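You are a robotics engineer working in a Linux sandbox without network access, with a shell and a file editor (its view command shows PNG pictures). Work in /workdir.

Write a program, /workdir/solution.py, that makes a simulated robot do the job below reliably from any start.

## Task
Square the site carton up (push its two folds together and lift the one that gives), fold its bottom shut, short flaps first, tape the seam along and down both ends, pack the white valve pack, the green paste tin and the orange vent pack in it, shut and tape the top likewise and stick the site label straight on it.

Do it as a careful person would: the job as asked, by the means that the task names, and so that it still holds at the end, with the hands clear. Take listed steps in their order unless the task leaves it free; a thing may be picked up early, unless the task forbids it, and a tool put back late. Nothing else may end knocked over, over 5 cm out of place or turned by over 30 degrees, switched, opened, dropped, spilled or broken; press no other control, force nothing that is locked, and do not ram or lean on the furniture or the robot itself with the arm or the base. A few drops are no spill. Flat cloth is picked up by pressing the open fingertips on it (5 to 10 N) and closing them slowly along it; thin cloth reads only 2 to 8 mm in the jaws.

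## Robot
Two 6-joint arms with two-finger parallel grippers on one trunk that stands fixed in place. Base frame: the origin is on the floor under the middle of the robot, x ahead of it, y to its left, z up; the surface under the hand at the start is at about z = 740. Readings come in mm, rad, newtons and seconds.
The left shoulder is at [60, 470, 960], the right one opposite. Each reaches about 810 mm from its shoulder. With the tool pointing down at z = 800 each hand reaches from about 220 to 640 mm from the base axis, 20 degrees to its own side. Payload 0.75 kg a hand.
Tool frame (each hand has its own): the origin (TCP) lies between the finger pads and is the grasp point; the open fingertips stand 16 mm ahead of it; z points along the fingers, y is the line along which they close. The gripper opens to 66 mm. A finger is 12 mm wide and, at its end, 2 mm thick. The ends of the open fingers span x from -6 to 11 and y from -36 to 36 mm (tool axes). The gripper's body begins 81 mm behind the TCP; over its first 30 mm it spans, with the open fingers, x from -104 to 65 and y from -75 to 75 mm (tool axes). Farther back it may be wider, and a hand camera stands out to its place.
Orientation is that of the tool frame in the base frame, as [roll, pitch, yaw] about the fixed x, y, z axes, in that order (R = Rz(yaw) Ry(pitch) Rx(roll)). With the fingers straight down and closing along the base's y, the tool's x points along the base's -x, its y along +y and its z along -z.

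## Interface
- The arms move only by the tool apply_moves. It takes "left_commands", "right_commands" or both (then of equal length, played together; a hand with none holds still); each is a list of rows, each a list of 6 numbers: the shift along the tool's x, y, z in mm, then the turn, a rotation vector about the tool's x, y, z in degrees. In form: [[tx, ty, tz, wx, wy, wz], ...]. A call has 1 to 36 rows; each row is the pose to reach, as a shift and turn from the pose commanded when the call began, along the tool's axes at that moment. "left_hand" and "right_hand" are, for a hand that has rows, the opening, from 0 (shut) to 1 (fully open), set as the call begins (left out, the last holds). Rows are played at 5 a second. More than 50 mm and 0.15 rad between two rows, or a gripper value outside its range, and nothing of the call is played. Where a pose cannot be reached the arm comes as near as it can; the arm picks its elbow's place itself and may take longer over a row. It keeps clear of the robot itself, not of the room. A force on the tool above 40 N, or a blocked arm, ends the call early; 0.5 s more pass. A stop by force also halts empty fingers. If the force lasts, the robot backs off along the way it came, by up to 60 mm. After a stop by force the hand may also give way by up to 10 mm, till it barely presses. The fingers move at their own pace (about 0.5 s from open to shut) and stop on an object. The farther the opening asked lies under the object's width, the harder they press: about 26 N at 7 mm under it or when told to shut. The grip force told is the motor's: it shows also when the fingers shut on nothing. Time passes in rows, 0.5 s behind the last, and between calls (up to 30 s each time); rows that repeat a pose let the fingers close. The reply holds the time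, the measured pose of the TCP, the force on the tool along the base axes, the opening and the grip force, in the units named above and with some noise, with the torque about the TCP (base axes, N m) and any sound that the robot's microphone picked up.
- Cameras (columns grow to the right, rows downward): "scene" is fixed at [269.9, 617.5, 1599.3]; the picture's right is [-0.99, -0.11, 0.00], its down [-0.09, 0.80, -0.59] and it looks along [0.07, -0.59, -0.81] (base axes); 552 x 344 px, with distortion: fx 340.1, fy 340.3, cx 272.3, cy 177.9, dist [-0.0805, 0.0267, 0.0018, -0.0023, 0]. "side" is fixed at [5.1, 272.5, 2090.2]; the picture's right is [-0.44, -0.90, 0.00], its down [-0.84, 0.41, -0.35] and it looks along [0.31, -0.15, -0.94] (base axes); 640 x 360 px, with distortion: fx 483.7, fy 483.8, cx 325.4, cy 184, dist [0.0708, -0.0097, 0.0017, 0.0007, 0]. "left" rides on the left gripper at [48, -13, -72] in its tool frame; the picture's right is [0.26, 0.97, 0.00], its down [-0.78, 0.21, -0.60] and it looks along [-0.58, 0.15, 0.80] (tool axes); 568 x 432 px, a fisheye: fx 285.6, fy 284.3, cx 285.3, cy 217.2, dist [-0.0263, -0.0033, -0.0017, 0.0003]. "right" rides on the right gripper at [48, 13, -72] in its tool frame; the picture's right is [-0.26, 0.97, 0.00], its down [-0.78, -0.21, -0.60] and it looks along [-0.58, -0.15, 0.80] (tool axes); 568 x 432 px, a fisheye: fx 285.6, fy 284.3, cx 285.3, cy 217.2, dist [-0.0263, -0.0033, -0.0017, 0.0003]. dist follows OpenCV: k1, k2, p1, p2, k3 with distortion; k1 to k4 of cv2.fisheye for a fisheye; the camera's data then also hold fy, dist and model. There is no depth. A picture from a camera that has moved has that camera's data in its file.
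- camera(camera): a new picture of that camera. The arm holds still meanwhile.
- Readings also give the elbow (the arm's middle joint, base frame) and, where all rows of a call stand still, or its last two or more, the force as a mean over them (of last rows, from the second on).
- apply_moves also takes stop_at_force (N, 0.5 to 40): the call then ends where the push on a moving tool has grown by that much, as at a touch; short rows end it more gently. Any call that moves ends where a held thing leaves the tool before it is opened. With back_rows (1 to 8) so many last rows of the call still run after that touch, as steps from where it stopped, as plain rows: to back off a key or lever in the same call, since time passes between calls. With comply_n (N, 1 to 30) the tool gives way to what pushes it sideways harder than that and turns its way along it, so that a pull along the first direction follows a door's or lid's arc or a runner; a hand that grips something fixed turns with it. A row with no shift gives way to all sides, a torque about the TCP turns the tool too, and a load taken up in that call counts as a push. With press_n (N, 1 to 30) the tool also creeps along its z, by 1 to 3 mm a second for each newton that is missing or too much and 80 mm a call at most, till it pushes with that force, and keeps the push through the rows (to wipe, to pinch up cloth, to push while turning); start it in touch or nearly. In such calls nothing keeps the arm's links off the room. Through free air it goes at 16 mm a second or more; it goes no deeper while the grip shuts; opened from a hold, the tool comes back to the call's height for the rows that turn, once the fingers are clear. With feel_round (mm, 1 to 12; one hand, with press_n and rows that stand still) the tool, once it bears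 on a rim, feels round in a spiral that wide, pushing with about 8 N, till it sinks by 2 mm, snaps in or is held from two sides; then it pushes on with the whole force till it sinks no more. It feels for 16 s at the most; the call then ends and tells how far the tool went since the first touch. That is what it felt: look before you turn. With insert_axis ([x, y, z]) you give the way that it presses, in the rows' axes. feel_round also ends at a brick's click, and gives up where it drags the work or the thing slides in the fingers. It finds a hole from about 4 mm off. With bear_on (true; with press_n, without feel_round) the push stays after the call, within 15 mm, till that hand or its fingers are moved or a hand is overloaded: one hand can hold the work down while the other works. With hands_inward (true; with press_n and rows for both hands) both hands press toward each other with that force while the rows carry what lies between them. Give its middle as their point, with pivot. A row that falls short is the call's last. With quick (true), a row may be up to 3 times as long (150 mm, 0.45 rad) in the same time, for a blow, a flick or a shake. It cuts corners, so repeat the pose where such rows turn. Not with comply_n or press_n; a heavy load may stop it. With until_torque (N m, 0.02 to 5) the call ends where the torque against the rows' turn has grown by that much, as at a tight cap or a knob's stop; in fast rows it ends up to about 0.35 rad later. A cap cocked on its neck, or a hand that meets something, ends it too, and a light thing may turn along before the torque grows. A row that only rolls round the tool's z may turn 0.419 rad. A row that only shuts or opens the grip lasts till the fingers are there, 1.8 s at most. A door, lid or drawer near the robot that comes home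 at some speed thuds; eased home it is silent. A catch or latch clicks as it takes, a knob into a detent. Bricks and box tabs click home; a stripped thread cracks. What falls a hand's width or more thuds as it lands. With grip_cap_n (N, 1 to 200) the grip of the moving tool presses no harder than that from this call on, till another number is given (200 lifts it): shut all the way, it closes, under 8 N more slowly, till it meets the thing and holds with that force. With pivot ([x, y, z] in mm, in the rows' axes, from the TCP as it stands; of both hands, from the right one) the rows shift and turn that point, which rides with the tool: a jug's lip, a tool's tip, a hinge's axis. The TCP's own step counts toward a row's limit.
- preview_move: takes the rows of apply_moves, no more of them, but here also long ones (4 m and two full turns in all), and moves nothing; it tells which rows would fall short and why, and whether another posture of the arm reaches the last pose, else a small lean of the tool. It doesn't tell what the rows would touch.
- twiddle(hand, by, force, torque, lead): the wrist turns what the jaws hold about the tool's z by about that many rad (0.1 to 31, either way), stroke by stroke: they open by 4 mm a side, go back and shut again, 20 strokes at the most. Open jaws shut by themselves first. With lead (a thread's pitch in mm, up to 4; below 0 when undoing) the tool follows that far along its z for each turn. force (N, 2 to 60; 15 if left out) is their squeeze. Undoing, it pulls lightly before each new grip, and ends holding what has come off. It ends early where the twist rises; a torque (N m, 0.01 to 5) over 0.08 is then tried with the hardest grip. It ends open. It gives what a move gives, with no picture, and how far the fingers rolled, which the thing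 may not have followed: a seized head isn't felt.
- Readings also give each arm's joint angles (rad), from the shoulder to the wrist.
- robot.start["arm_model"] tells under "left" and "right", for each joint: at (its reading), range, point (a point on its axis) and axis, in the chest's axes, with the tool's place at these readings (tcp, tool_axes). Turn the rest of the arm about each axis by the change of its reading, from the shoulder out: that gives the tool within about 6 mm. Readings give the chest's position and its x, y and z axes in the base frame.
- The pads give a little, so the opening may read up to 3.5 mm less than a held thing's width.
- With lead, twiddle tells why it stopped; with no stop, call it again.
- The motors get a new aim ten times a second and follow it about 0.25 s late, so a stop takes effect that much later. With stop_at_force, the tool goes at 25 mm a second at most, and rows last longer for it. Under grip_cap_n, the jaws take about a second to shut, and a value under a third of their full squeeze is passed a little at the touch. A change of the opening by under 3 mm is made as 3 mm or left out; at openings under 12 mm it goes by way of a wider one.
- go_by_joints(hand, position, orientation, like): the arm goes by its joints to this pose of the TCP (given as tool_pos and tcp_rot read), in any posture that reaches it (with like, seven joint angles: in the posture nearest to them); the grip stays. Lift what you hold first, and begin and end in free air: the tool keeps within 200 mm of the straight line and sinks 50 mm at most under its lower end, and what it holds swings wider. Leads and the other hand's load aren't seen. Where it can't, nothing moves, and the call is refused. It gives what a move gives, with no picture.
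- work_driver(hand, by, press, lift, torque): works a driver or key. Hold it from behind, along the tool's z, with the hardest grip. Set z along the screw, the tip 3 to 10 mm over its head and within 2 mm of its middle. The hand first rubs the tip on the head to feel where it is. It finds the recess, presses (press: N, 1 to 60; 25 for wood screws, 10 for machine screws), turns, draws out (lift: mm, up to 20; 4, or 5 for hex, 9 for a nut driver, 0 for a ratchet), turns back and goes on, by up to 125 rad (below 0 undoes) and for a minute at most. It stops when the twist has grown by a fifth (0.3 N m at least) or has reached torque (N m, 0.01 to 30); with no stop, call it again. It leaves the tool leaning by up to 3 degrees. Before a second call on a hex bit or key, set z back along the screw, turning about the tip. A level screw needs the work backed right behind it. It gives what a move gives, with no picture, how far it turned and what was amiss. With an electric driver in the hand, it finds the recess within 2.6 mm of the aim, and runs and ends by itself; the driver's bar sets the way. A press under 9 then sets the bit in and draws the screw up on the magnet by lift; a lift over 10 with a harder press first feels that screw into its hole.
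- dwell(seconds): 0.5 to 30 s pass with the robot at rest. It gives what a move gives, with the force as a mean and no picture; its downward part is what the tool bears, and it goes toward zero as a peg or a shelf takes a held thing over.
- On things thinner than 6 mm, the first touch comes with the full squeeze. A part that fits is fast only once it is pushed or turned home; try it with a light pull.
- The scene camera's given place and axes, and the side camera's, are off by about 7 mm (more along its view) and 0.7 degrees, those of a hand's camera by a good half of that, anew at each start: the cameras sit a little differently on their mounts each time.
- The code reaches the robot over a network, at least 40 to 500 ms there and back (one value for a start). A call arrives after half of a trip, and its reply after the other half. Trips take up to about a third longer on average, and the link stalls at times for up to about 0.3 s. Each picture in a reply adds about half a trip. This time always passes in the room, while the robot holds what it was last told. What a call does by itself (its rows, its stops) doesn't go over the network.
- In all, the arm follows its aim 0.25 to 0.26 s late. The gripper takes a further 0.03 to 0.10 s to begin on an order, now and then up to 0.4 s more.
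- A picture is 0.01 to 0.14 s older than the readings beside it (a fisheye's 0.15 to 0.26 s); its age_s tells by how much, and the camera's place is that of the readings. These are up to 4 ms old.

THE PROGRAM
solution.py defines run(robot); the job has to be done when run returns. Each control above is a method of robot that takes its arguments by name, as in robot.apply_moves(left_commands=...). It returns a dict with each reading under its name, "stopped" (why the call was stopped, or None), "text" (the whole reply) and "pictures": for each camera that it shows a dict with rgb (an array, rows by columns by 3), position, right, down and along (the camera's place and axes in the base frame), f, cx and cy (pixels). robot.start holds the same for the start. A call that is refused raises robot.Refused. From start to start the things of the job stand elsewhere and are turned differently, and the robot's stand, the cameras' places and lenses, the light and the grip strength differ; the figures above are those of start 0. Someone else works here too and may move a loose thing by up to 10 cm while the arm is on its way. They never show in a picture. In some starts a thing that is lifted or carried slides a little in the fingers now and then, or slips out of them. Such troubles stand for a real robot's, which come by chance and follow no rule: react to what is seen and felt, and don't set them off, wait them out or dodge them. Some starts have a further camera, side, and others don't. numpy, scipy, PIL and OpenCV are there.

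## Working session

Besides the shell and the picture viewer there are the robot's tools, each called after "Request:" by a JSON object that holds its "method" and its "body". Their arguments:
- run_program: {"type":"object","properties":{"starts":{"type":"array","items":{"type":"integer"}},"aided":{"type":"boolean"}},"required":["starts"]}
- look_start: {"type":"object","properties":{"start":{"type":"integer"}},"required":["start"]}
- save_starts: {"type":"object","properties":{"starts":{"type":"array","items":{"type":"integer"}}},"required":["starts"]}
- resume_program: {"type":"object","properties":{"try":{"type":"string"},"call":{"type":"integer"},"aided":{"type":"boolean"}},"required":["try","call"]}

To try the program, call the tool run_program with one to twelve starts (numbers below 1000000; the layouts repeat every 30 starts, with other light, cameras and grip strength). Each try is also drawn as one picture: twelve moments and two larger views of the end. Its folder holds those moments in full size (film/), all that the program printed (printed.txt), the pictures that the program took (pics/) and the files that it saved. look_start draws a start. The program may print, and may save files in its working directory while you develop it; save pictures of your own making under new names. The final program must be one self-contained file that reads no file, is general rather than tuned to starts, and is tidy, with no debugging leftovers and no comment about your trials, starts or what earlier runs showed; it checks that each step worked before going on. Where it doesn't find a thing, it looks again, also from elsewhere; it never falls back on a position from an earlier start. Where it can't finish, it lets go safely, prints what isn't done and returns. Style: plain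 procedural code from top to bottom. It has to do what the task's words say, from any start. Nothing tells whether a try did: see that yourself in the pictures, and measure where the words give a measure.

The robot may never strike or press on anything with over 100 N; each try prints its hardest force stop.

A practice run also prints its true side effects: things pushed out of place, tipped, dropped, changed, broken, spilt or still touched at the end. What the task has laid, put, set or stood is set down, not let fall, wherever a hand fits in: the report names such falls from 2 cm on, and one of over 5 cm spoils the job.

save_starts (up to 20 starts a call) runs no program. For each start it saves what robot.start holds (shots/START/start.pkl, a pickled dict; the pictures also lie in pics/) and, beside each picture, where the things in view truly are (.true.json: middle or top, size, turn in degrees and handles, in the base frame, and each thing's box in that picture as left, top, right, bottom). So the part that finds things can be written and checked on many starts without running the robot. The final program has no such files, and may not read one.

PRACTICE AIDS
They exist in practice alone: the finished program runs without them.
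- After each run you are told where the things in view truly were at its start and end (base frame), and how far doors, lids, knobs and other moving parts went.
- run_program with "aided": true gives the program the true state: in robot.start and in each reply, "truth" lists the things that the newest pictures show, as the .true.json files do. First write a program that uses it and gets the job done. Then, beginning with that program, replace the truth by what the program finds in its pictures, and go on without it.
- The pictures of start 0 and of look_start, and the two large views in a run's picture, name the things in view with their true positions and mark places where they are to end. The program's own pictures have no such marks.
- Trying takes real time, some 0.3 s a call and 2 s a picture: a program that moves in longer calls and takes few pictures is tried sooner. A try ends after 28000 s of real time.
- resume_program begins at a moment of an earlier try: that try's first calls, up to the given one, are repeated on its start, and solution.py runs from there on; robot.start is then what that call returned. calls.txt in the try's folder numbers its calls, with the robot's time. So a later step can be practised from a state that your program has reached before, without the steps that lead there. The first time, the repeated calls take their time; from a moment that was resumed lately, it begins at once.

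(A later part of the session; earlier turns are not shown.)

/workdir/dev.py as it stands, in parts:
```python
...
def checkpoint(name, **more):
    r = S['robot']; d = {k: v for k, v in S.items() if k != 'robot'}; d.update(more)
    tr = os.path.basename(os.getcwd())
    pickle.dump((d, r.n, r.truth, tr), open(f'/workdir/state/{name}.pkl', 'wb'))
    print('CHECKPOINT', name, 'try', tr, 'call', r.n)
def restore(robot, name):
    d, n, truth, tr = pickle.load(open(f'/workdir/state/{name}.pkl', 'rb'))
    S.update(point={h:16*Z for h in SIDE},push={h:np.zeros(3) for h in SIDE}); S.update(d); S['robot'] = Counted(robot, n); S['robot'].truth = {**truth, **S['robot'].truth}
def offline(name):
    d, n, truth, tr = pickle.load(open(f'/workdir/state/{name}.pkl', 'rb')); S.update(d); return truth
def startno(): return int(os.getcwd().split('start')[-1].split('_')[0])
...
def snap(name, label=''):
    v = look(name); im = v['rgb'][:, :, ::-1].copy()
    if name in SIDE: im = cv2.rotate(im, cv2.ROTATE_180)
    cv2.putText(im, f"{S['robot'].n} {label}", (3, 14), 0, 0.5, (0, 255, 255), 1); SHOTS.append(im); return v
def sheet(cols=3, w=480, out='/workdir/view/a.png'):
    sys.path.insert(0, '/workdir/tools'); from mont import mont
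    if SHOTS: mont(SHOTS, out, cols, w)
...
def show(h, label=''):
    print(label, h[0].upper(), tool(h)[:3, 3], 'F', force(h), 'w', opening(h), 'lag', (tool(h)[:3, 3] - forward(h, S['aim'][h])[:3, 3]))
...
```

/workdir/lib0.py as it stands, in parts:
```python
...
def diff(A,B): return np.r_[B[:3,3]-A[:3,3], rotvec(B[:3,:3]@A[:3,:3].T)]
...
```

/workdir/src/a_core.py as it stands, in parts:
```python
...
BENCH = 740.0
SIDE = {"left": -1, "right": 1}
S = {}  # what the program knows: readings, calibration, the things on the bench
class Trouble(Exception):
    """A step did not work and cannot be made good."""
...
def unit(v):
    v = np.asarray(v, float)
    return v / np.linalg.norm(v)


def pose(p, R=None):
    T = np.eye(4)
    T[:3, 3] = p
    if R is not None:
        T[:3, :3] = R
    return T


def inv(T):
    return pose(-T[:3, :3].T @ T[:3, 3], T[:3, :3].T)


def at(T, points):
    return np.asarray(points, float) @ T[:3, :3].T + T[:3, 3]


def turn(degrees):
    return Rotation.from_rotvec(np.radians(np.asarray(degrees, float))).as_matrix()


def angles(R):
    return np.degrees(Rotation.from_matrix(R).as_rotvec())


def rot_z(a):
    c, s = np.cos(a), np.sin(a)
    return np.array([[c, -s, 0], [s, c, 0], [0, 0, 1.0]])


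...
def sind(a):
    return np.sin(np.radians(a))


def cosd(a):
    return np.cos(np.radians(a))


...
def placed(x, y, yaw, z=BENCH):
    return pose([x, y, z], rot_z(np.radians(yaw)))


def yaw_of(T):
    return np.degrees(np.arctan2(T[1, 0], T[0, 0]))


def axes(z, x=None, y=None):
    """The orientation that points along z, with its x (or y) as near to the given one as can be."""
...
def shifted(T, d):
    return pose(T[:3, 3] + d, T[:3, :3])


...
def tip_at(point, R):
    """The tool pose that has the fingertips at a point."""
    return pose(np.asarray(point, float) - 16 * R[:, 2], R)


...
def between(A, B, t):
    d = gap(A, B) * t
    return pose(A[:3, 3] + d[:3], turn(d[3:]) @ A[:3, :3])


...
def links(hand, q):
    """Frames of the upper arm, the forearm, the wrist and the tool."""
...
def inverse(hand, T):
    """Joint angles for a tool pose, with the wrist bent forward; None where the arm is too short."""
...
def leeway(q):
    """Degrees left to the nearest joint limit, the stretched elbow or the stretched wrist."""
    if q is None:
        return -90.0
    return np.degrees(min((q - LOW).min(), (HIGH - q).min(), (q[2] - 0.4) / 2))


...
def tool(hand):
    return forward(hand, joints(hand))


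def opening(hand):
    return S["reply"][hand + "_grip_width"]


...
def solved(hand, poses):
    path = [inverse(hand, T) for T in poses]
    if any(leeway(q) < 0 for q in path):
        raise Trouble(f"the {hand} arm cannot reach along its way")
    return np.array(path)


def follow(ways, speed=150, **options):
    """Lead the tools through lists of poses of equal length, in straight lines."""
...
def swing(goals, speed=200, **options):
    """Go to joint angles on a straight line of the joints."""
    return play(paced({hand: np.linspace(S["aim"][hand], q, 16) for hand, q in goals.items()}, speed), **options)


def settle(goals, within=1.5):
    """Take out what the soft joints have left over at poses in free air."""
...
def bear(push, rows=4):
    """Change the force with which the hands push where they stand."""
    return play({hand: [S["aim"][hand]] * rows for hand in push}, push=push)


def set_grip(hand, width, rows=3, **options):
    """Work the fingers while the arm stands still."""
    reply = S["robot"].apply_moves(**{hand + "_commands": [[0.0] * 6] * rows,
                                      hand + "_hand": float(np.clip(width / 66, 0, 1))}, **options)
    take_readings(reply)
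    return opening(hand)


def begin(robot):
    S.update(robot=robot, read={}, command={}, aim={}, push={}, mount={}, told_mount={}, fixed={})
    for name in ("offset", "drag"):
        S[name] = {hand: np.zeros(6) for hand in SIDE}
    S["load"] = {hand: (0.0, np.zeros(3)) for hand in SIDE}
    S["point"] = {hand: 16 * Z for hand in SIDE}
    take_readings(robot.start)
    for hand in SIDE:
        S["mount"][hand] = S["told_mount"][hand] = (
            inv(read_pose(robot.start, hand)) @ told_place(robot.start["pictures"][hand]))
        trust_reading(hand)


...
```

View /workdir/view/b.png

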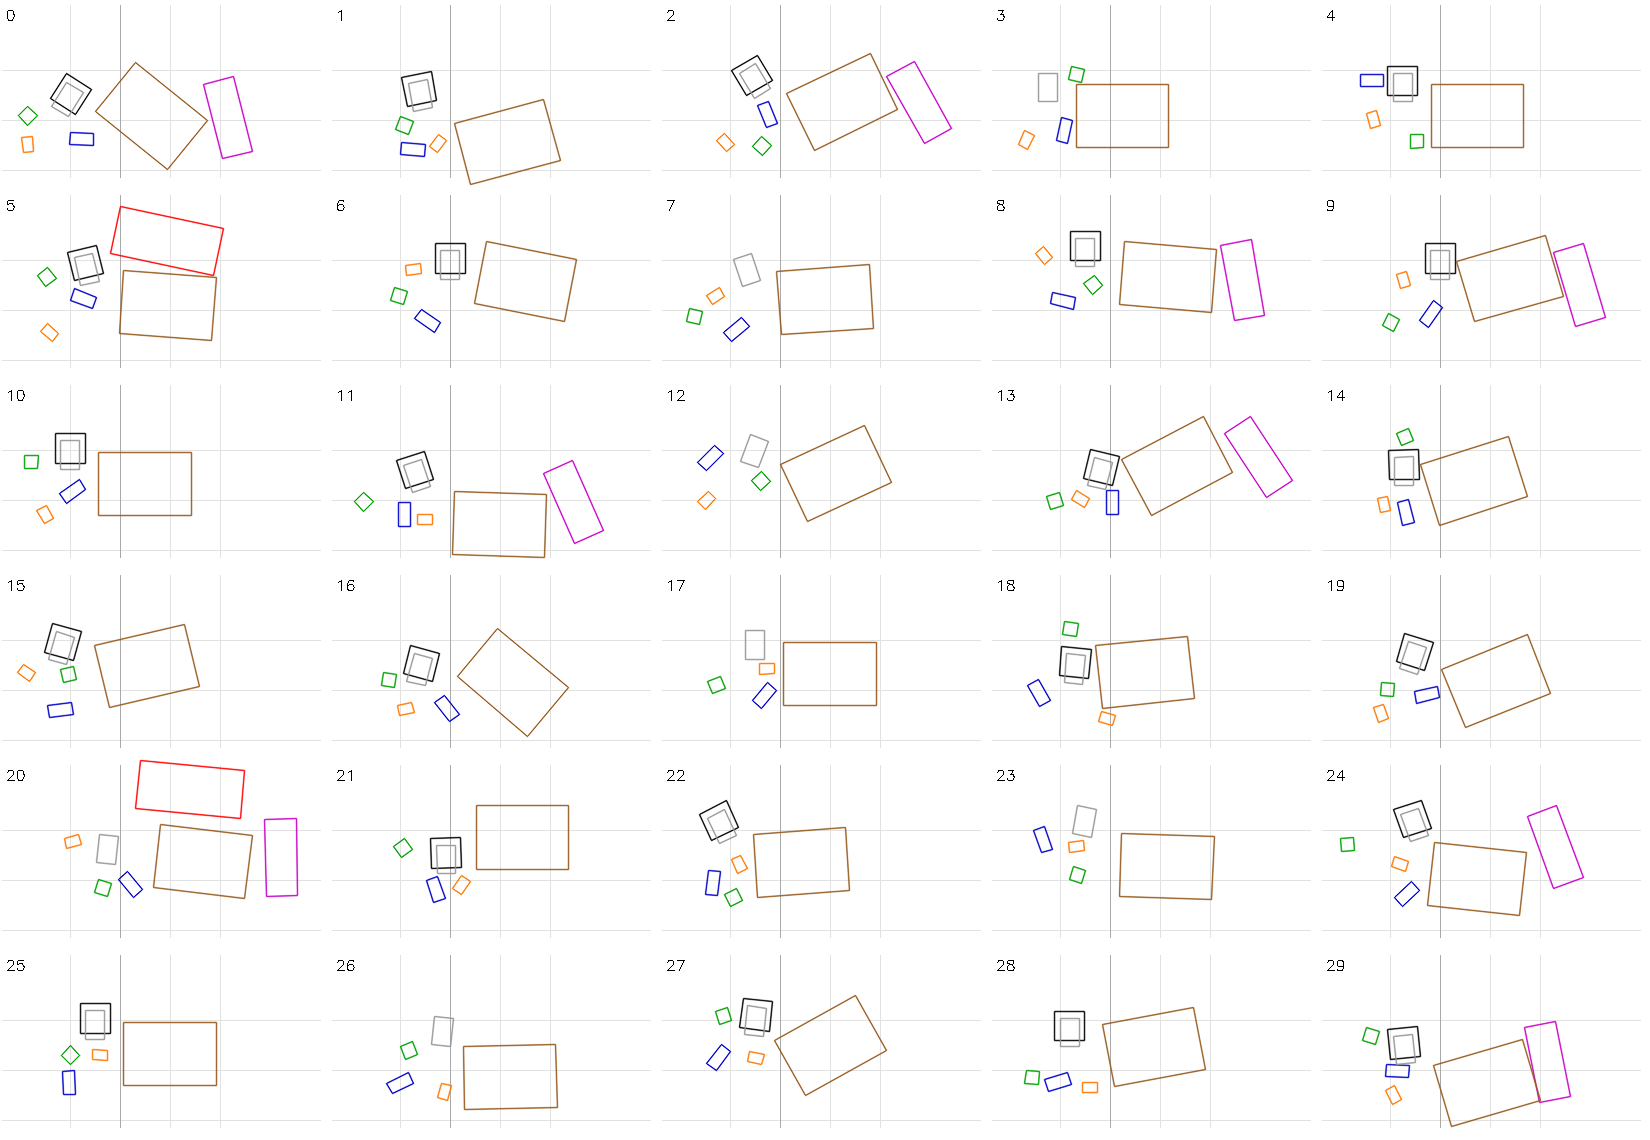

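```bash
cd /workdir && cat > src/b_room.py <<'E'


# ---------------------------------------------------------------- keeping clear

def lattice(xs, ys, zs, radius):
    return np.array([[x, y, z, radius] for x in xs for y in ys for z in zs], float)


FINGER = np.vstack([lattice(np.array([-1, 0, 1]) * wide, [r, thick - r], [z], r) for z, wide, thick, r in (
    (14, 4, 2, 1), (4, 6, 6, 2), (-8, 9, 10, 3), (-20, 11, 14, 4), (-34, 14, 21, 5), (-48, 18, 26, 6),
    (-64, 18, 26, 6))])
HAND = np.vstack([lattice([-11, 11], np.linspace(-64, 64, 9), [-86], 11),
                  lattice([30, 52], [-22, 0, 22], [-80], 14),
                  lattice([-46, -65, -84, -103], [-11, 11], [-107, -125], 11),
                  lattice([0], [0], np.linspace(-125, -205, 5), 38)])


def grip_balls(width):
    """The gripper as balls (x, y, z, radius) in the tool frame."""
    finger = FINGER + [0, width / 2, 0, 0]
    return np.vstack([finger, finger * [1, -1, 1, 1], HAND])


def moved(T, balls):
    return np.column_stack([at(T, balls[:, :3]), balls[:, 3]])


def arm_balls(hand, q, width=None, laden=True):
    upper, fore, _, T = links(hand, q)
    held = [moved(T, S["held"][hand])] if laden and S["held"][hand] is not None else []
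    return np.vstack([moved(T, grip_balls(opening(hand) if width is None else width)),
                      moved(fore, lattice([0], [0], np.linspace(0, 280, 8), 38)),
                      moved(upper, lattice([0], [0], [180, 240, 290], 45))] + held)


def block(T, size, centre=(0, 0, 0)):
    return inv(T @ pose(centre)), np.asarray(size, float) / 2


def room(skip=()):
    return [b for name, blocks in S["room"].items() if name not in skip for b in blocks]


def distance(balls, blocks):
    """The least distance between some balls and some blocks."""
    if not blocks:
        return 999.0
    back, half = np.array([b[0] for b in blocks]), np.array([b[1] for b in blocks])
    d = np.abs(balls[:, :3] @ back[:, :3, :3].transpose(0, 2, 1) + back[:, None, :3, 3]) - half[:, None]
    return (np.linalg.norm(np.maximum(d, 0), axis=2) + np.minimum(d.max(2), 0) - balls[:, 3]).min()


def apart(a, b):
    a, b = a[a[:, 3] > 4.5], b[b[:, 3] > 4.5]
    d2 = (a[:, :3] ** 2).sum(1)[:, None] + (b[:, :3] ** 2).sum(1) - 2 * a[:, :3] @ b[:, :3].T
    return (np.sqrt(np.maximum(d2, 0)) - a[:, 3:] - b[:, 3]).min()


def other(hand):
    return "left" if hand == "right" else "right"


def ease(q):
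    """Degrees to the nearest joint limit or stretched joint, where the wrist's counts as well."""
    return leeway(q) if q is None else min(leeway(q), np.degrees(q[4]) - 8)


def margin(hand, poses, skip=(), width=None, laden=True):
    """How well an arm can take a run of poses: the least of its clearance (mm) and three times its ease."""
    path = [inverse(hand, T) for T in poses]
    least = 3 * min(ease(q) for q in path)
    if least < 0:
        return least - 50
    if len(path) > 1 and np.abs(np.diff(path, axis=0)).max() > 1.7:
        return -50.0
    blocks = room(skip)
    return min(least, *(distance(arm_balls(hand, q, width, laden), blocks) for q in path))


def route(hand, goal, skip=(), keep=25.0):
    """Corners of a way in joint angles that keeps clear of the room and the other arm."""
    start, blocks, partner = S["aim"][hand], room(skip), arm_balls(other(hand), S["aim"][other(hand)])

    def free(q):
        balls = arm_balls(hand, q)
        return min(distance(balls, blocks), apart(balls, partner) - 10)

    ends = [(q, free(q) - 2) for q in (start, goal)]

    def passable(a, b):
        count = int(np.abs(b - a) @ [600, 600, 500, 250, 300, 150] / 25) + 2
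        way = np.linspace(a, b, count)
        for q in way[np.argsort(np.arange(count) * 0.618 % 1)]:
            if free(q) < min(keep, *(there + 40 * np.abs(q - end).max() for end, there in ends)):
                return False
        return True

    if passable(start, goal):
        return [start, goal]
    chance = np.random.default_rng(0)
    trees = [[[start]], [[goal]]]
    for k in range(900):
        mine, theirs = trees[k % 2], trees[1 - k % 2]
        way = mine[chance.integers(len(mine))]
        lift = np.array([0, -0.5, -0.2, 0, 0, 0]) * chance.random()
        q = way[-1] + (theirs[0][0] - way[-1]) * chance.random() * 0.5 + lift + chance.normal(0, 0.08 + k / 2500, 6)
        if ease(q) < 2 or not passable(way[-1], q):
            continue
        mine.append(way + [q])
        for rest in sorted(theirs, key=lambda w: np.abs(w[-1] - q).sum())[:2]:
            if passable(q, rest[-1]):
                corners = mine[-1] + rest[::-1] if k % 2 == 0 else rest + mine[-1][::-1]
                short = [0]
                while short[-1] < len(corners) - 1:
                    i = short[-1]
                    short.append(next(j for j in range(len(corners) - 1, i, -1)
                                      if j == i + 1 or passable(corners[i], corners[j])))
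                return [corners[i] for i in short]
    raise Trouble(f"no clear way was found for the {hand} arm")


def travel(hand, goal, skip=(), speed=200, **options):
    """Take an arm through free air to a tool pose or to joint angles."""
    corners = route(hand, solved(hand, [goal])[0] if goal.shape == (4, 4) else goal, skip)
    for k, q in enumerate(corners[1:]):
        stopped = swing({hand: q}, speed, **options)
        if stopped:
            raise Trouble(f"the {hand} arm was stopped on its way: {stopped}")


def backed(T, by):
    return T @ pose([0, 0, -by])


def furnish(edge):
    """The fixed things: the bench from its front edge on, and the robot's own stand."""
    S["room"]["bench"] = [block(pose([edge + 400, 0, BENCH - 100]), [800, 2400, 200])]
    S["room"]["stand"] = [block(pose([-10, 0, 735]), [400, 1300, 200])]
E
cat > src/c_carton.py <<'E'


# ---------------------------------------------------------------- the carton's shape

LENGTH, WIDTH, HEIGHT, BOARD, FLAP = 227.0, 157.0, 105.5, 3.5, 76.0
STILTS = 51.0 + FLAP  # height of the carton's middle when it stands on straight flaps


def hinge(K, side, end=1):
    """Frame of a flap's crease: x along it, y inward, z along the straight flap.

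    K is the carton's middle, with x along its length and z toward the end that is worked on.
    Sides 0 and 2 (along +x and -x) are the short ones."""
    out = rot_z(side * np.pi / 2) @ X
    reach, rise = ((LENGTH - BOARD) / 2, 47.0) if side % 2 == 0 else ((WIDTH - BOARD) / 2, 51.0)
    return K @ pose(out * reach + end * rise * Z, axes(end * Z, y=-out))


def flap(K, side, angle, end=1):
    """Frame of a flap that is folded inward by an angle."""
    return hinge(K, side, end) @ pose(np.zeros(3), turn(-angle * X))


def carton_blocks(K, upper=(0, 0, 0, 0), lower=(0, 0, 0, 0)):
    blocks = []
    for side in range(4):
        span = (WIDTH if side % 2 == 0 else LENGTH) - 2 * BOARD
        blocks.append(block(hinge(K, side), [span, BOARD, 100], [0, 0, -49]))
        blocks += [block(flap(K, side, folds[side], end), [span - 4, BOARD, FLAP], [0, 0, FLAP / 2])
                   for end, folds in ((1, upper), (-1, lower))]
    return blocks
E
python3 - <<'E'
s=open('/workdir/src/a_core.py').read()
s=s.replace("mount={}, told_mount={}, fixed={})","mount={}, told_mount={}, fixed={}, room={},\n             held={hand: None for hand in SIDE})")
open('/workdir/src/a_core.py','w').write(s)
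s=open('/workdir/dev.py').read()
s=s.replace("S.update(point={h:16*Z for h in SIDE},","S.update(room={},held={h:None for h in SIDE},point={h:16*Z for h in SIDE},")
s=s.replace("S.update(d); return truth","S.update(room={},held={h:None for h in SIDE}); S.update(d); return truth")
s+='''
def true_room(truth,edge=265):
    furnish(edge)
    for n,k in (('white valve pack','valve'),('green paste tin','tin'),('orange vent pack','vent'),('label feeder','feeder'),('site label','label'),('blue tape gun','gun')):
        t=truth[n]; S['room'][k]=[block(placed(*t['centre'][:2],t['yaw'],t['centre'][2]),t['size'])]
    S['room']['leaflet']=[block(placed(720,-150,-90,872),[420,193,265])]
def carton_pose():
    """K from the truth: x along length, z toward the BOTTOM flaps; flap angles in hinge() order"""
    T=S['robot'].truth; n=S['robot'].n; pts=[]; loc=[]
    for side,w in ((0,'right'),(1,'back'),(2,'left'),(3,'front')):
        for end,e in ((1,'bottom'),(-1,'top')):
            t=T.get(f'site carton {w} {e} flap')
            if t and t['call']>=n-3:
                H=hinge(np.eye(4),side,end); pts+=[t['pivot'],t['centre']]; loc+=[H[:3,3],at(flap(np.eye(4),side,t['now'],end),[0,0,38])]
    pts,loc=np.array(pts,float),np.array(loc)
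    R=Rotation.align_vectors(pts-pts.mean(0),loc-loc.mean(0))[0].as_matrix(); K=pose(pts.mean(0)-R@loc.mean(0),R)
    fl=lambda e:[T.get(f'site carton {w} {e} flap',{}).get('now',0) for w in ('right','back','left','front')]
    return K,fl('bottom'),fl('top'),np.abs(at(K,loc)-pts).max()
def state(label='',cams=('side','scene')):
    for c in cams: S['robot'].camera(camera=c)
    K,b,t,e=carton_pose(); T=S['robot'].truth
    print(label,'K',K[:3,3],'yaw %.1f tilt %.1f'%(yaw_of(K),np.degrees(np.arccos(K[2,2]))),'bot',np.array(b),'top',np.array(t),'wall',max((T[k] for k in('site carton left wall','site carton right wall') if k in T),key=lambda t:t['call'])['now'],'err %.0f'%e,[t['name'] for t in S['robot'].fresh if 'tape' in t['name'] and 'gun' not in t['name']] or '')
    return K,b,t
'''
open('/workdir/dev.py','w').write(s)
E
cat > exp.py <<'E'
from dev import *
import types
tr=offline('ov4'); S['robot']=types.SimpleNamespace(truth=tr,n=124); true_room(tr)
K,b,t,e=carton_pose(); print(K.round(2),b,t,e)
def squeeze_poses(K,side,d,sign):
    H=hinge(K,side); n=H[:3,1]; p=at(H,[0,-BOARD/2,-47 if side%2==0 else -51])
    y=unit(np.cross(n,d)); return tip_at(p,axes(d,y=sign*y))
for yaw in (-90,-70,-55):
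  K1=placed(400,-70,yaw,BENCH+STILTS)
  way=[shifted(between(K,K1,t),[0,0,h]) for t,h in((0,0),(0,40),(.25,70),(.5,60),(.75,45),(1,20),(1,0))]
  for hand,side in (('right',0),('left',2)):
    res=[]
    for a in np.arange(-.2,.8,.1):
      for b in np.arange(-.2,.8,.1):
        if not .05<a*a+b*b<.5: continue
        for sg in (1,-1):
          n=hinge(K,side)[:3,1]; T=squeeze_poses(K,side,a*X-b*Z+n*np.sqrt(1-a*a-b*b),sg)
          res.append((round(margin(hand,[W@inv(K)@T for W in way],width=40)),round(a,1),round(b,1),sg))
    print(yaw,hand,[tuple(map(float,r)) for r in sorted(res)[::-1][:4]])
E
time python3 exp.py
```

```text
[[  0.    0.   -1.  406.7]
 [ -1.    0.   -0.  -33.4]
 [  0.    1.    0.  818.7]
 [  0.    0.    0.    1. ]] [0.2, 0.1, 1.3, 1.2] [0.4, -7.4, 12.0, 1.1] 1.6730035218974066
-90 right [(62.0, 0.4, 0.5, -1.0), (54.0, 0.5, 0.4, -1.0), (53.0, 0.3, 0.6, -1.0), (53.0, 0.3, 0.5, -1.0)]
-90 left [(27.0, 0.4, 0.5, -1.0), (19.0, 0.5, 0.4, -1.0), (16.0, 0.4, 0.4, -1.0), (12.0, 0.3, 0.5, -1.0)]
-70 right [(30.0, 0.3, 0.2, -1.0), (28.0, 0.6, 0.3, -1.0), (28.0, 0.4, 0.2, -1.0), (26.0, 0.6, 0.2, -1.0)]
-70 left [(43.0, 0.2, 0.6, 1.0), (40.0, 0.1, 0.6, 1.0), (39.0, 0.1, 0.7, 1.0), (37.0, 0.1, 0.7, -1.0)]
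-55 right [(5.0, 0.6, 0.0, -1.0), (5.0, 0.5, 0.0, -1.0), (4.0, 0.4, 0.0, -1.0), (2.0, 0.6, 0.1, -1.0)]
-55 left [(37.0, 0.2, 0.6, 1.0), (35.0, 0.3, 0.6, -1.0), (29.0, 0.2, 0.6, -1.0), (27.0, 0.4, 0.5, -1.0)]
real	0m1.446s
user	0m1.525s
sys	0m0.055s
```

```bash
cd /workdir && cat > solution.py <<'E'
import sys; sys.path.insert(0,'/workdir')
from dev import *
def squeeze_poses(K,side,d,sign):
    H=hinge(K,side); n=H[:3,1]; p=at(H,[0,-BOARD/2-1,-47 if side%2==0 else -51])
    y=unit(np.cross(n,d)); return tip_at(p,axes(d,y=sign*y))
def run(robot):
    restore(robot,'ov4'); true_room(S['robot'].truth)
    K,b,t=state('start'); S['room']['carton']=carton_blocks(K,b,t)
    K1=placed(400,-70,-75,BENCH+STILTS)
    way=[shifted(between(K,K1,t),[0,0,h]) for t,h in((0,0),(0,40),(.25,70),(.5,60),(.75,45),(1,25),(1,1))]
    T={};N={}
    for hand,side in (('right',0),('left',2)):
        res=[]; n=N[hand]=hinge(K,side)[:3,1]
        for a in np.arange(-.2,.8,.1):
          for b in np.arange(-.2,.8,.1):
            if not .05<a*a+b*b<.45: continue
            for sg in (1,-1):
              P=squeeze_poses(K,side,a*X-b*Z+n*np.sqrt(1-a*a-b*b),sg)
              res.append((min(margin(hand,[W@inv(K)@P for W in way],width=44,skip=['carton']),20+margin(hand,[P],width=44)*9),a,b,P))
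        m,a,b,T[hand]=max(res,key=lambda r:r[0]); print(hand,m,a,b)
        travel(hand,shifted(T[hand],-25*n),grip={hand:44})
    settle({h:shifted(T[h],-25*N[h]) for h in T})
    P=lambda W,f:{h:W[:3,:3]@K[:3,:3].T@N[h]*f for h in T}
    follow({h:[T[h]] for h in T},25,push=P(K,0)); bear(P(K,6)); state('squeezed'); snap('scene')
    for k,W in enumerate(way[1:]):
        follow({h:[W@inv(K)@T[h]] for h in T},70 if k<5 else 25,push=P(W,6))
        if k in (2,4,5): state(k); snap('scene'); show('left'); show('right')
    bear(P(K1,0)); follow({h:[shifted(K1@inv(K)@T[h],-P(K1,30)[h])] for h in T},40)
    K,b,t=state('standing'); snap('scene'); snap('side')
    checkpoint('up4')
    sheet(3,500)
E
```

```text
(no output)
```

Request:
{"method": "resume_program", "body": {"try": "014_start4", "call": 124, "aided": true}}

```text
start 4: the program ran to its end; ended at 296 s after 35 calls; force stops 0; side effects: none; picture: runs/020_start4/film.png
truly, at the start (base frame, mm): site carton middle [415.0, -75.0, 742.0], turned -90.0 degrees; white valve pack middle [558.0, 272.0, 759.0], turned -89.0 degrees; site carton inside top [370.0, -75.0, 818.0], turned -90.0 degrees; green paste tin middle [315.0, 92.0, 758.0], turned 2.0 degrees; orange vent pack middle [402.0, 265.0, 756.0], turned -163.0 degrees; site label middle [530.0, 150.0, 815.0], turned -90.0 degrees; label feeder middle [556.0, 150.0, 777.0], turned -90.0 degrees; site carton left bottom flap middle [330.0, -40.0, 748.0], turned to 0.0 degrees (shut 90.0, open 0.0); site carton front bottom flap middle [326.0, -75.0, 742.0], turned to 0.0 degrees (shut 90.0, open 0.0); site carton back bottom flap middle [326.0, -225.0, 751.0], turned to 0.0 degrees (shut 90.0, open 0.0); site carton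 left wall middle [415.0, -40.0, 748.0], turned to 2.0 degrees (shut 90.0, open 0.0); site carton right bottom flap middle [330.0, -260.0, 744.0], turned to -0.0 degrees (shut 90.0, open 0.0); site carton back wall middle [415.0, -225.0, 751.0], turned to 178.0 degrees (shut 90.0, open 0.0); site carton right wall middle [415.0, -260.0, 744.0], turned to 2.0 degrees (shut 90.0, open 0.0); site carton left top flap middle [500.0, -40.0, 748.0], turned to 0.0 degrees (shut 90.0, open 0.0); site carton front top flap middle [504.0, -75.0, 742.0], turned to 0.0 degrees (shut 90.0, open 0.0)
truly, at the end (base frame, mm): site carton middle [390.0, -41.0, 742.0], turned -82.0 degrees; white valve pack middle [558.0, 272.0, 759.0], turned -89.0 degrees; green paste tin middle [315.0, 125.0, 758.0], turned 9.0 degrees; orange vent pack middle [402.0, 265.0, 756.0], turned -163.0 degrees; site label middle [530.0, 151.0, 815.0], turned -91.0 degrees; site carton left wall middle [377.0, 53.0, 817.0], turned to 76.6 degrees (shut 90.0, open 0.0); site carton right wall middle [407.0, -169.0, 816.0], turned to 76.6 degrees (shut 90.0, open 0.0); site carton right top flap middle [491.0, -157.0, 816.0], turned to 0.4 degrees (shut 90.0, open 0.0); site carton left bottom flap middle [293.0, 41.0, 817.0], turned to 1.3 degrees (shut 90.0, open 0.0); site carton left top flap middle [461.0, 58.0, 816.0], turned to 10.3 degrees (shut 90.0, open 0.0); site carton right bottom flap middle [323.0, -180.0, 816.0], turned to 0.2 degrees (shut 90.0, open 0.0); site carton back wall middle [394.0, -75.0, 892.0], turned to 103.4 degrees (shut 90.0, open 0.0); site carton back top flap middle [482.0, -63.0, 897.0], turned to -7.3 degrees (shut 90.0, open 0.0); site carton back bottom flap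 middle [306.0, -87.0, 891.0], turned to 0.1 degrees (shut 90.0, open 0.0); site carton front bottom flap middle [302.0, -53.0, 742.0], turned to 1.1 degrees (shut 90.0, open 0.0); site carton front top flap middle [478.0, -28.0, 742.0], turned to -0.3 degrees (shut 90.0, open 0.0)
truly, parts that move: site carton left bottom flap turns from 90 (shut) to 0 (open) degrees: 0 at the start, 0 to 1.3 on the way, 1.3 at the end; site carton front bottom flap turns from 90 (shut) to 0 (open) degrees: 0 at the start, 0 to 1.1 on the way, 1.1 at the end; site carton back bottom flap turns from 90 (shut) to 0 (open) degrees: 0 at the start, 0 to 0.1 on the way, 0.1 at the end; site carton left wall turns from 90 (shut) to 0 (open) degrees: 2 at the start, 2 to 91.2 on the way, 76.6 at the end; site carton right bottom flap turns from 90 (shut) to 0 (open) degrees: -0 at the start, -0 to 0.2 on the way, 0.2 at the end; site carton back wall turns from 90 (shut) to 0 (open) degrees: 178 at the start, 88.8 to 178 on the way, 103.4 at the end; site carton right wall turns from 90 (shut) to 0 (open) degrees: 2 at the start, 2 to 91.2 on the way, 76.6 at the end; site carton left top flap turns from 90 (shut) to 0 (open) degrees: 0 at the start, 0 to 12 on the way, 10.3 at the end
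start K [406.8 -33.6 818.7] yaw -89.4 tilt 90.0 bot [0.2 0.1 1.3 1.1] top [ 0.4 -7.4 12.   1.1] wall 91.2 err 2 
right 23.781820984462627 0.3 0.2
left 22.053028946409498 0.0 0.4000000000000001
squeezed K [407.4 -29.7 818.7] yaw -89.1 tilt 89.9 bot [0.2 0.1 1.3 1.1] top [ 0.4 -7.4 12.   1.1] wall 90.5 err 1 
2 K [405.5 -41.3 855.5] yaw -86.8 tilt 91.1 bot [0.2 0.1 1.3 1.1] top [ 0.4 -7.4 11.8  0.2] wall 60.8 err 31 
 L [389.3  72.  903.4] F [-3.2  5.3  3.7] w 44.0 lag [-0.9 -4.8  3.2]
 R [ 414.  -171.1  914.6] F [-7.2 -3.3  1. ] w 43.7 lag [-5.9  8.5 -1. ]
4 K [388.7 -53.5 850.2] yaw -83.0 tilt 92.6 bot [0.2 0.1 1.3 1.1] top [ 0.4 -7.4 11.3 -3.8] wall 59.1 err 30 
 L [373.3  55.5 893.7] F [3.  0.8 4. ] w 43.7 lag [ 0.5 -0.9  1.7]
 R [ 429.6 -183.   896.9] F [-8.5 -3.5  2.3] w 43.7 lag [-7.  11.1  0.1]
5 K [389.9 -58.7 839.4] yaw -82.8 tilt 90.3 bot [0.2 0.1 1.3 1.1] top [ 0.4 -7.4 10.7 -3.1] wall 61.3 err 27 
 L [373.   53.8 874. ] F [-5.5  7.8  9.2] w 42.9 lag [ 0.3 -2.6  6. ]
 R [ 435.9 -193.9  874.4] F [-6.4 -7.1  3.1] w 43.7 lag [-0.7  0.3  1.6]
standing K [392.  -57.7 816.6] yaw -82.1 tilt 90.2 bot [0.2 0.1 1.3 1.1] top [ 0.4 -7.3 10.3 -0.3] wall 76.6 err 12 
CHECKPOINT up4 try 020_start4 call 159
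```

View /workdir/view/a.png

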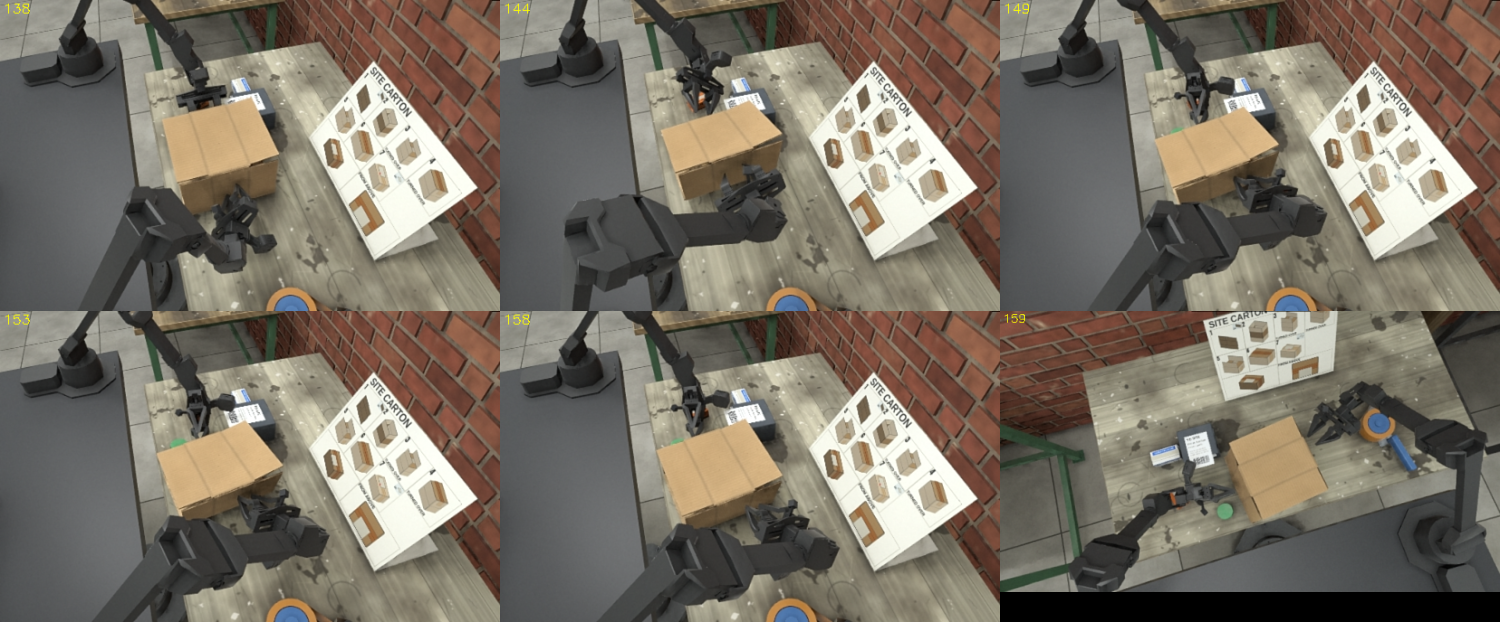

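```bash
cd /workdir
cat > solution.py <<'E'
import sys; sys.path.insert(0,'/workdir')
from dev import *
def run(robot):
    restore(robot,'ov4'); true_room(S['robot'].truth)
    K,b,t=state('start'); S['room']['carton']=carton_blocks(K,b,t)
    K1=placed(405,-100,-30,BENCH+STILTS)
    Km=placed(405,-80,-70,BENCH+STILTS)
    way=[shifted(between(K,Km,t),[0,0,h]) for t,h in((0,0),(0,30),(.25,65),(.5,60),(.75,45),(1,25))]+[shifted(K1,25*Z),shifted(K1,0*Z)]
    res=[]; H=hinge(K,1); hand='right'
    for u in (-60,-40,-20,0,20,40,60):
      for a in (-20,-10,0,10,20):
        for sg in (1,-1):
            P=H@tip_at([u,0,-12],axes([sind(a),0,-cosd(a)],y=sg*Y))
            res.append((min(margin(hand,[W@inv(K)@P for W in way]+[],width=20,skip=['carton']),margin(hand,[backed(P,100)],width=30))-abs(a)/2-abs(u)/10,u,a,sg,P))
    m,u,a,sg,T=max(res,key=lambda r:r[0]); print(m,u,a,sg)
    travel(hand,backed(T,105),grip={hand:30}); settle({hand:backed(T,105)}); follow({hand:[T]},60); settle({hand:T}); snap('right')
    print(set_grip(hand,0,4)); state('pinched')
    for k,W in enumerate(way[1:]):
        follow({hand:[W@inv(K)@T]},90 if k<6 else 25)
        if k in (0,2,5,6): state(k); snap('scene'); show('right')
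    set_grip(hand,30); follow({hand:[backed(tool(hand),105)]},60)
    K,b,t=state('standing'); snap('scene')
    checkpoint('up4')
    sheet(3,500)
E
```

```text
(no output)
```

Request:
{"method": "resume_program", "body": {"try": "014_start4", "call": 124, "aided": true}}

```text
start 4: the program crashed; ended at 279 s after 26 calls; force stops 0; side effects: none; picture: runs/021_start4/film.png
truly, at the start (base frame, mm): site carton middle [415.0, -75.0, 742.0], turned -90.0 degrees; white valve pack middle [558.0, 272.0, 759.0], turned -89.0 degrees; site carton inside top [370.0, -75.0, 818.0], turned -90.0 degrees; green paste tin middle [315.0, 92.0, 758.0], turned 2.0 degrees; orange vent pack middle [402.0, 265.0, 756.0], turned -163.0 degrees; site label middle [530.0, 150.0, 815.0], turned -90.0 degrees; label feeder middle [556.0, 150.0, 777.0], turned -90.0 degrees; site carton left bottom flap middle [330.0, -40.0, 748.0], turned to 0.0 degrees (shut 90.0, open 0.0); site carton front bottom flap middle [326.0, -75.0, 742.0], turned to 0.0 degrees (shut 90.0, open 0.0); site carton back bottom flap middle [326.0, -225.0, 751.0], turned to 0.0 degrees (shut 90.0, open 0.0); site carton left wall middle [415.0, -40.0, 748.0], turned to 2.0 degrees (shut 90.0, open 0.0); site carton right bottom flap middle [330.0, -260.0, 744.0], turned to -0.0 degrees (shut 90.0, open 0.0); site carton back wall middle [415.0, -225.0, 751.0], turned to 178.0 degrees (shut 90.0, open 0.0); site carton right wall middle [415.0, -260.0, 744.0], turned to 2.0 degrees (shut 90.0, open 0.0); site carton left top flap middle [500.0, -40.0, 748.0], turned to 0.0 degrees (shut 90.0, open 0.0); site carton front top flap middle [504.0, -75.0, 742.0], turned to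 0.0 degrees (shut 90.0, open 0.0)
truly, at the end (base frame, mm): site carton middle [426.0, -34.0, 742.0], turned -89.0 degrees; white valve pack middle [558.0, 272.0, 759.0], turned -89.0 degrees; green paste tin middle [315.0, 125.0, 758.0], turned 9.0 degrees; orange vent pack middle [402.0, 265.0, 756.0], turned -163.0 degrees; site label middle [530.0, 151.0, 815.0], turned -91.0 degrees; site carton back wall middle [426.0, -32.0, 895.0], turned to 89.3 degrees (shut 90.0, open 0.0); site carton back top flap middle [515.0, -30.0, 900.0], turned to -7.2 degrees (shut 90.0, open 0.0); site carton left bottom flap middle [339.0, 76.0, 819.0], turned to 1.3 degrees (shut 90.0, open 0.0); site carton back bottom flap middle [337.0, -34.0, 894.0], turned to 1.6 degrees (shut 90.0, open 0.0); site carton left wall middle [424.0, 79.0, 819.0], turned to 90.7 degrees (shut 90.0, open 0.0); site carton right wall middle [428.0, -145.0, 819.0], turned to 90.7 degrees (shut 90.0, open 0.0); site carton right top flap middle [513.0, -143.0, 819.0], turned to 0.4 degrees (shut 90.0, open 0.0); site carton left top flap middle [508.0, 72.0, 819.0], turned to 12.0 degrees (shut 90.0, open 0.0); site carton right bottom flap middle [343.0, -146.0, 819.0], turned to 0.2 degrees (shut 90.0, open 0.0); site carton front top flap middle [515.0, -33.0, 743.0], turned to 1.2 degrees (shut 90.0, open 0.0); site carton front bottom flap middle [337.0, -36.0, 742.0], turned to 0.8 degrees (shut 90.0, open 0.0)
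truly, parts that move: site carton left bottom flap turns from 90 (shut) to 0 (open) degrees: 0 at the start, 0 to 1.3 on the way, 1.3 at the end; site carton front bottom flap turns from 90 (shut) to 0 (open) degrees: 0 at the start, 0 to 5.3 on the way, 0.8 at the end; site carton back bottom flap turns from 90 (shut) to 0 (open) degrees: 0 at the start, 0 to 5.1 on the way, 1.6 at the end; site carton left wall turns from 90 (shut) to 0 (open) degrees: 2 at the start, 2 to 91.8 on the way, 90.7 at the end; site carton right bottom flap turns from 90 (shut) to 0 (open) degrees: -0 at the start, -0 to 0.2 on the way, 0.2 at the end; site carton back wall turns from 90 (shut) to 0 (open) degrees: 178 at the start, 88.2 to 178 on the way, 89.3 at the end; site carton right wall turns from 90 (shut) to 0 (open) degrees: 2 at the start, 2 to 91.8 on the way, 90.7 at the end; site carton left top flap turns from 90 (shut) to 0 (open) degrees: 0 at the start, 0 to 12 on the way, 12 at the end
ch, approached as far as the arm can: row 1 (row 1: the arm would meet the robot's body; short by 25.0 mm and 0.105 rad)"] ]
  [call 130 ["right hand out of reach, approached as far as the arm can: row 1 (row 1: the arm would meet the robot's body; short by 25.0 mm and 0.105 rad)"] ]
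  [call 131 ["right hand out of reach, approached as far as the arm can: row 1 (row 1: the arm would meet the robot's body; short by 24.0 mm and 0.105 rad)"] ]
  [call 132 ["right hand out of reach, approached as far as the arm can: row 2 (row 2: the arm would meet the robot's body; short by 10.0 mm and 0.017 rad)"] ]
  [call 133 ["right hand out of reach, approached as far as the arm can: row 1 (row 1: the arm would meet the robot's body; short by 43.0 mm and 0.052 rad)"] ]
  [call 134 ["right hand out of reach, approached as far as the arm can: row 1 (row 1: the arm would meet the robot's body; short by 42.0 mm and 0.052 rad)"] ]
  [call 135 ["right hand out of reach, approached as far as the arm can: row 1 (row 1: the arm would meet the robot's body; short by 44.0 mm and 0.052 rad)"] ]
0.0
pinched K [403.7 -33.7 818.8] yaw -89.6 tilt 90.0 bot [0.2 1.3 1.3 0.8] top [ 0.4 -7.2 12.   1.1] wall 91.1 err 2 
0 K [426.1 -33.  818.7] yaw -88.9 tilt 90.0 bot [0.2 1.6 1.3 0.8] top [ 0.4 -7.2 12.   1.1] wall 90.7 err 1 
 R [350.4 -35.5 921.1] F [-1.1  2.8 -5.3] w 0.0 lag [0. 0. 0.]
2 K [426.1 -33.  818.7] yaw -88.9 tilt 90.0 bot [0.2 1.6 1.3 0.8] top [ 0.4 -7.2 12.   1.1] wall 90.7 err 1 
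 R [419.5 -46.9 996.6] F [-5.7 -9.9 -1. ] w 0.0 lag [0. 0. 0.]
Traceback (most recent call last):
  File "solution.py", line 19, in run
    follow({hand:[W@inv(K)@T]},90 if k<6 else 25)
    ~~~~~~^^^^^^^^^^^^^^^^^^^^^^^^^^^^^^^^^^^^^^^
  File "/workdir/src/a_core.py", line 286, in follow
    paths[hand] = solved(hand, way[:1] + [between(a, b, (i + 1) / parts)
                  ~~~~~~^^^^^^^^^^^^^^^^^^^^^^^^^^^^^^^^^^^^^^^^^^^^^^^^
  File "/workdir/src/a_core.py", line 276, in solved
    raise Trouble(f"the {hand} arm cannot reach along its way")
dev.Trouble: the right arm cannot reach along its way
```

View /workdir/view/a.png

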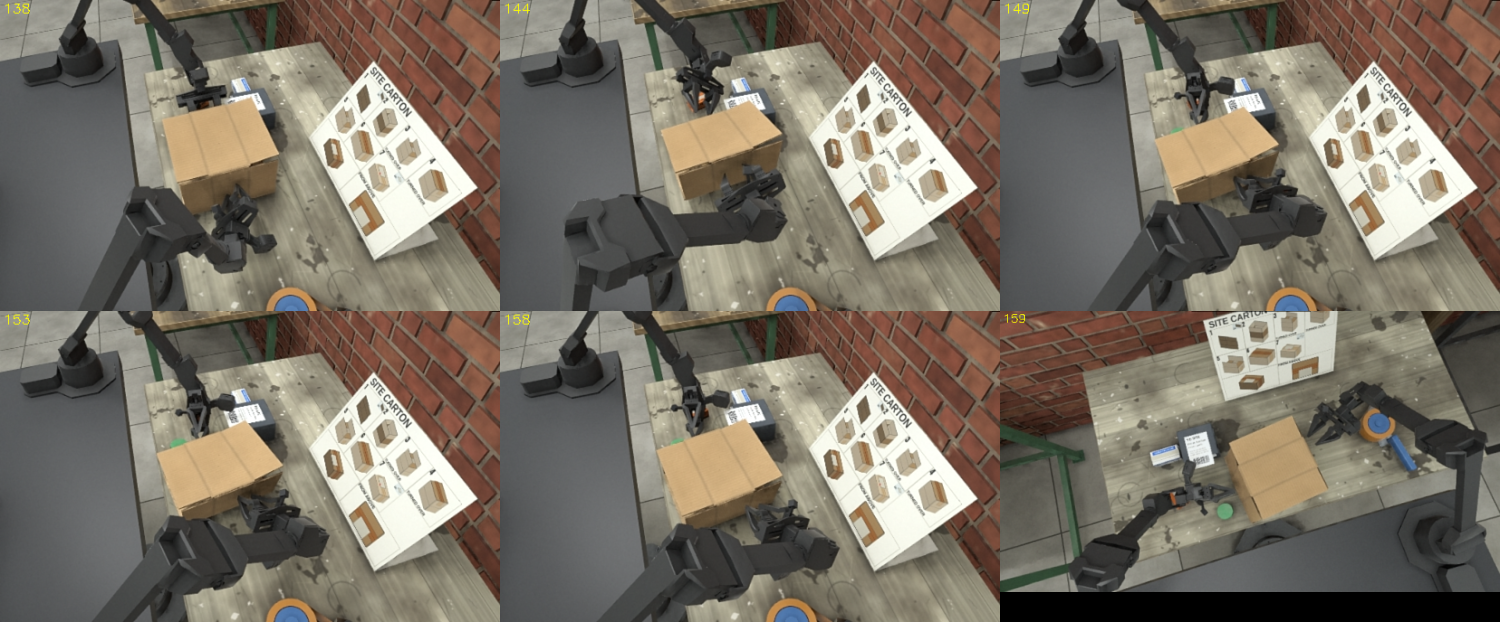

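```bash
cd /workdir && head -8 runs/021_start4/printed.txt | cut -c1-300; python3 - <<'E'
import pickle
d=pickle.load(open('/workdir/shots/4/start.pkl','rb')); print([k for k in d]); print(d['text'][-600:])
E
```

```text
start K [406.8 -33.6 818.7] yaw -89.4 tilt 90.0 bot [0.2 0.1 1.3 1.1] top [ 0.4 -7.4 12.   1.1] wall 91.2 err 2 
-320.0 0 0 1
  [call 128 ["right hand out of reach, approached as far as the arm can: row 11 (row 11: the arm would meet the robot's body; short by 10.0 mm and 0.052 rad)"] ]
  [call 129 ["right hand out of reach, approached as far as the arm can: row 1 (row 1: the arm would meet the robot's body; short by 25.0 mm and 0.105 rad)"] ]
  [call 130 ["right hand out of reach, approached as far as the arm can: row 1 (row 1: the arm would meet the robot's body; short by 25.0 mm and 0.105 rad)"] ]
  [call 131 ["right hand out of reach, approached as far as the arm can: row 1 (row 1: the arm would meet the robot's body; short by 24.0 mm and 0.105 rad)"] ]
  [call 132 ["right hand out of reach, approached as far as the arm can: row 2 (row 2: the arm would meet the robot's body; short by 10.0 mm and 0.017 rad)"] ]
  [call 133 ["right hand out of reach, approached as far as the arm can: row 1 (row 1: the arm would meet the robot's body; short by 43.0 mm and 0.052 rad)"] ]
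['stopped', 'text', 'clock', 'left_tool_pos', 'left_tcp_rot', 'left_force', 'left_moment', 'left_grip_width', 'left_finger_force', 'left_joint angles', 'left_elbow', 'right_tool_pos', 'right_tcp_rot', 'right_force', 'right_moment', 'right_grip_width', 'right_finger_force', 'right_joint angles', 'right_elbow', 'chest position', 'chest axes', 'pictures', 'arm_model']
force: [-0.1, -1.2, 0.1]
left_moment: [-0.01, 0.05, -0.01]
left_grip_width: 65.9
left_finger_force: 0.0
left_joint angles: [0.696, 0.084, 0.0, 1.583, 0.0, 1.491, 0.695]
left_elbow: [125.1, 415.9, 1254.0]
right_tool_pos: [270.1, -100.5, 1069.5]
right_tcp_rot: [-3.128, -0.009, -3.138]
right_force: [-0.5, 0.1, 0.2]
right_moment: [-0.01, -0.03, -0.02]
right_grip_width: 65.9
right_finger_force: 0.1
right_joint angles: [1.052, 0.244, 0.0, 1.218, 0.002, 1.696, 1.049]
right_elbow: [123.9, -356.8, 1237.1]
chest position: [-0.1, 0.1, 960.1]
chest axes: [[1.0, 0.0, 0.0], [0.0, 1.0, 0.0], [0.0, 0.0, 1.0]]
```

View /workdir/start0/pics/000_side.png

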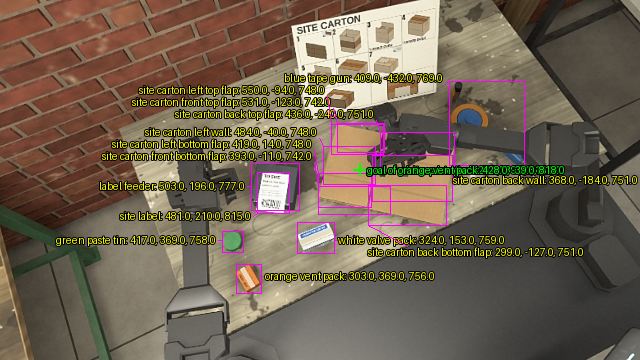

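```bash
cd /workdir && cat > solution.py <<'E'
import sys; sys.path.insert(0,'/workdir')
from dev import *
import re
def run(robot):
    restore(robot,'ov4'); true_room(S['robot'].truth)
    def probe(name,poses):
        C=S['command']['right']; lead=[pose([330,-250,1050],axes(-Z,x=-X)),pose([330,-200,1050],poses[0][:3,:3])]
        rows=[np.r_[(inv(C)@T)[:3,3],angles((inv(C)@T)[:3,:3])].tolist() for T in lead+poses]
        t=robot.preview_move(right_commands=rows)['text']
        m=re.search(r'rows? (\d+)',t); k=int(m.group(1))-3 if m else None
        print(name,k,poses[k][:3,3] if k is not None else '', 'model gap',[round(distance(arm_balls('right',inverse('right',poses[k]),24),S['room']['stand']))] if k is not None and inverse('right',poses[k]) is not None else '',t[:150].replace('\n',' '))
    D=axes(-Z,x=-X)
    probe('down over slab',[pose([110,-100,z],D) for z in range(960,790,-5)])
    probe('down toward front',[pose([x,-100,790],D) for x in range(330,160,-5)])
    probe('down toward front x out',[pose([x,-100,790],axes(-Z,x=Y)) for x in range(330,160,-5)])
    for nm,R in (('flat cam down',axes(X,x=-Z)),('flat rail vertical',axes(X,x=Y)),('flat rail vertical2',axes(X,x=-Y))):
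        for x in (300,370,420):
            probe(f'{nm} {x}',[pose([x,-100,z],R) for z in range(985,815,-5)])
    probe('near own base',[pose([x,-470,770],D) for x in range(380,210,-5)])
E
```

```text
(no output)
```

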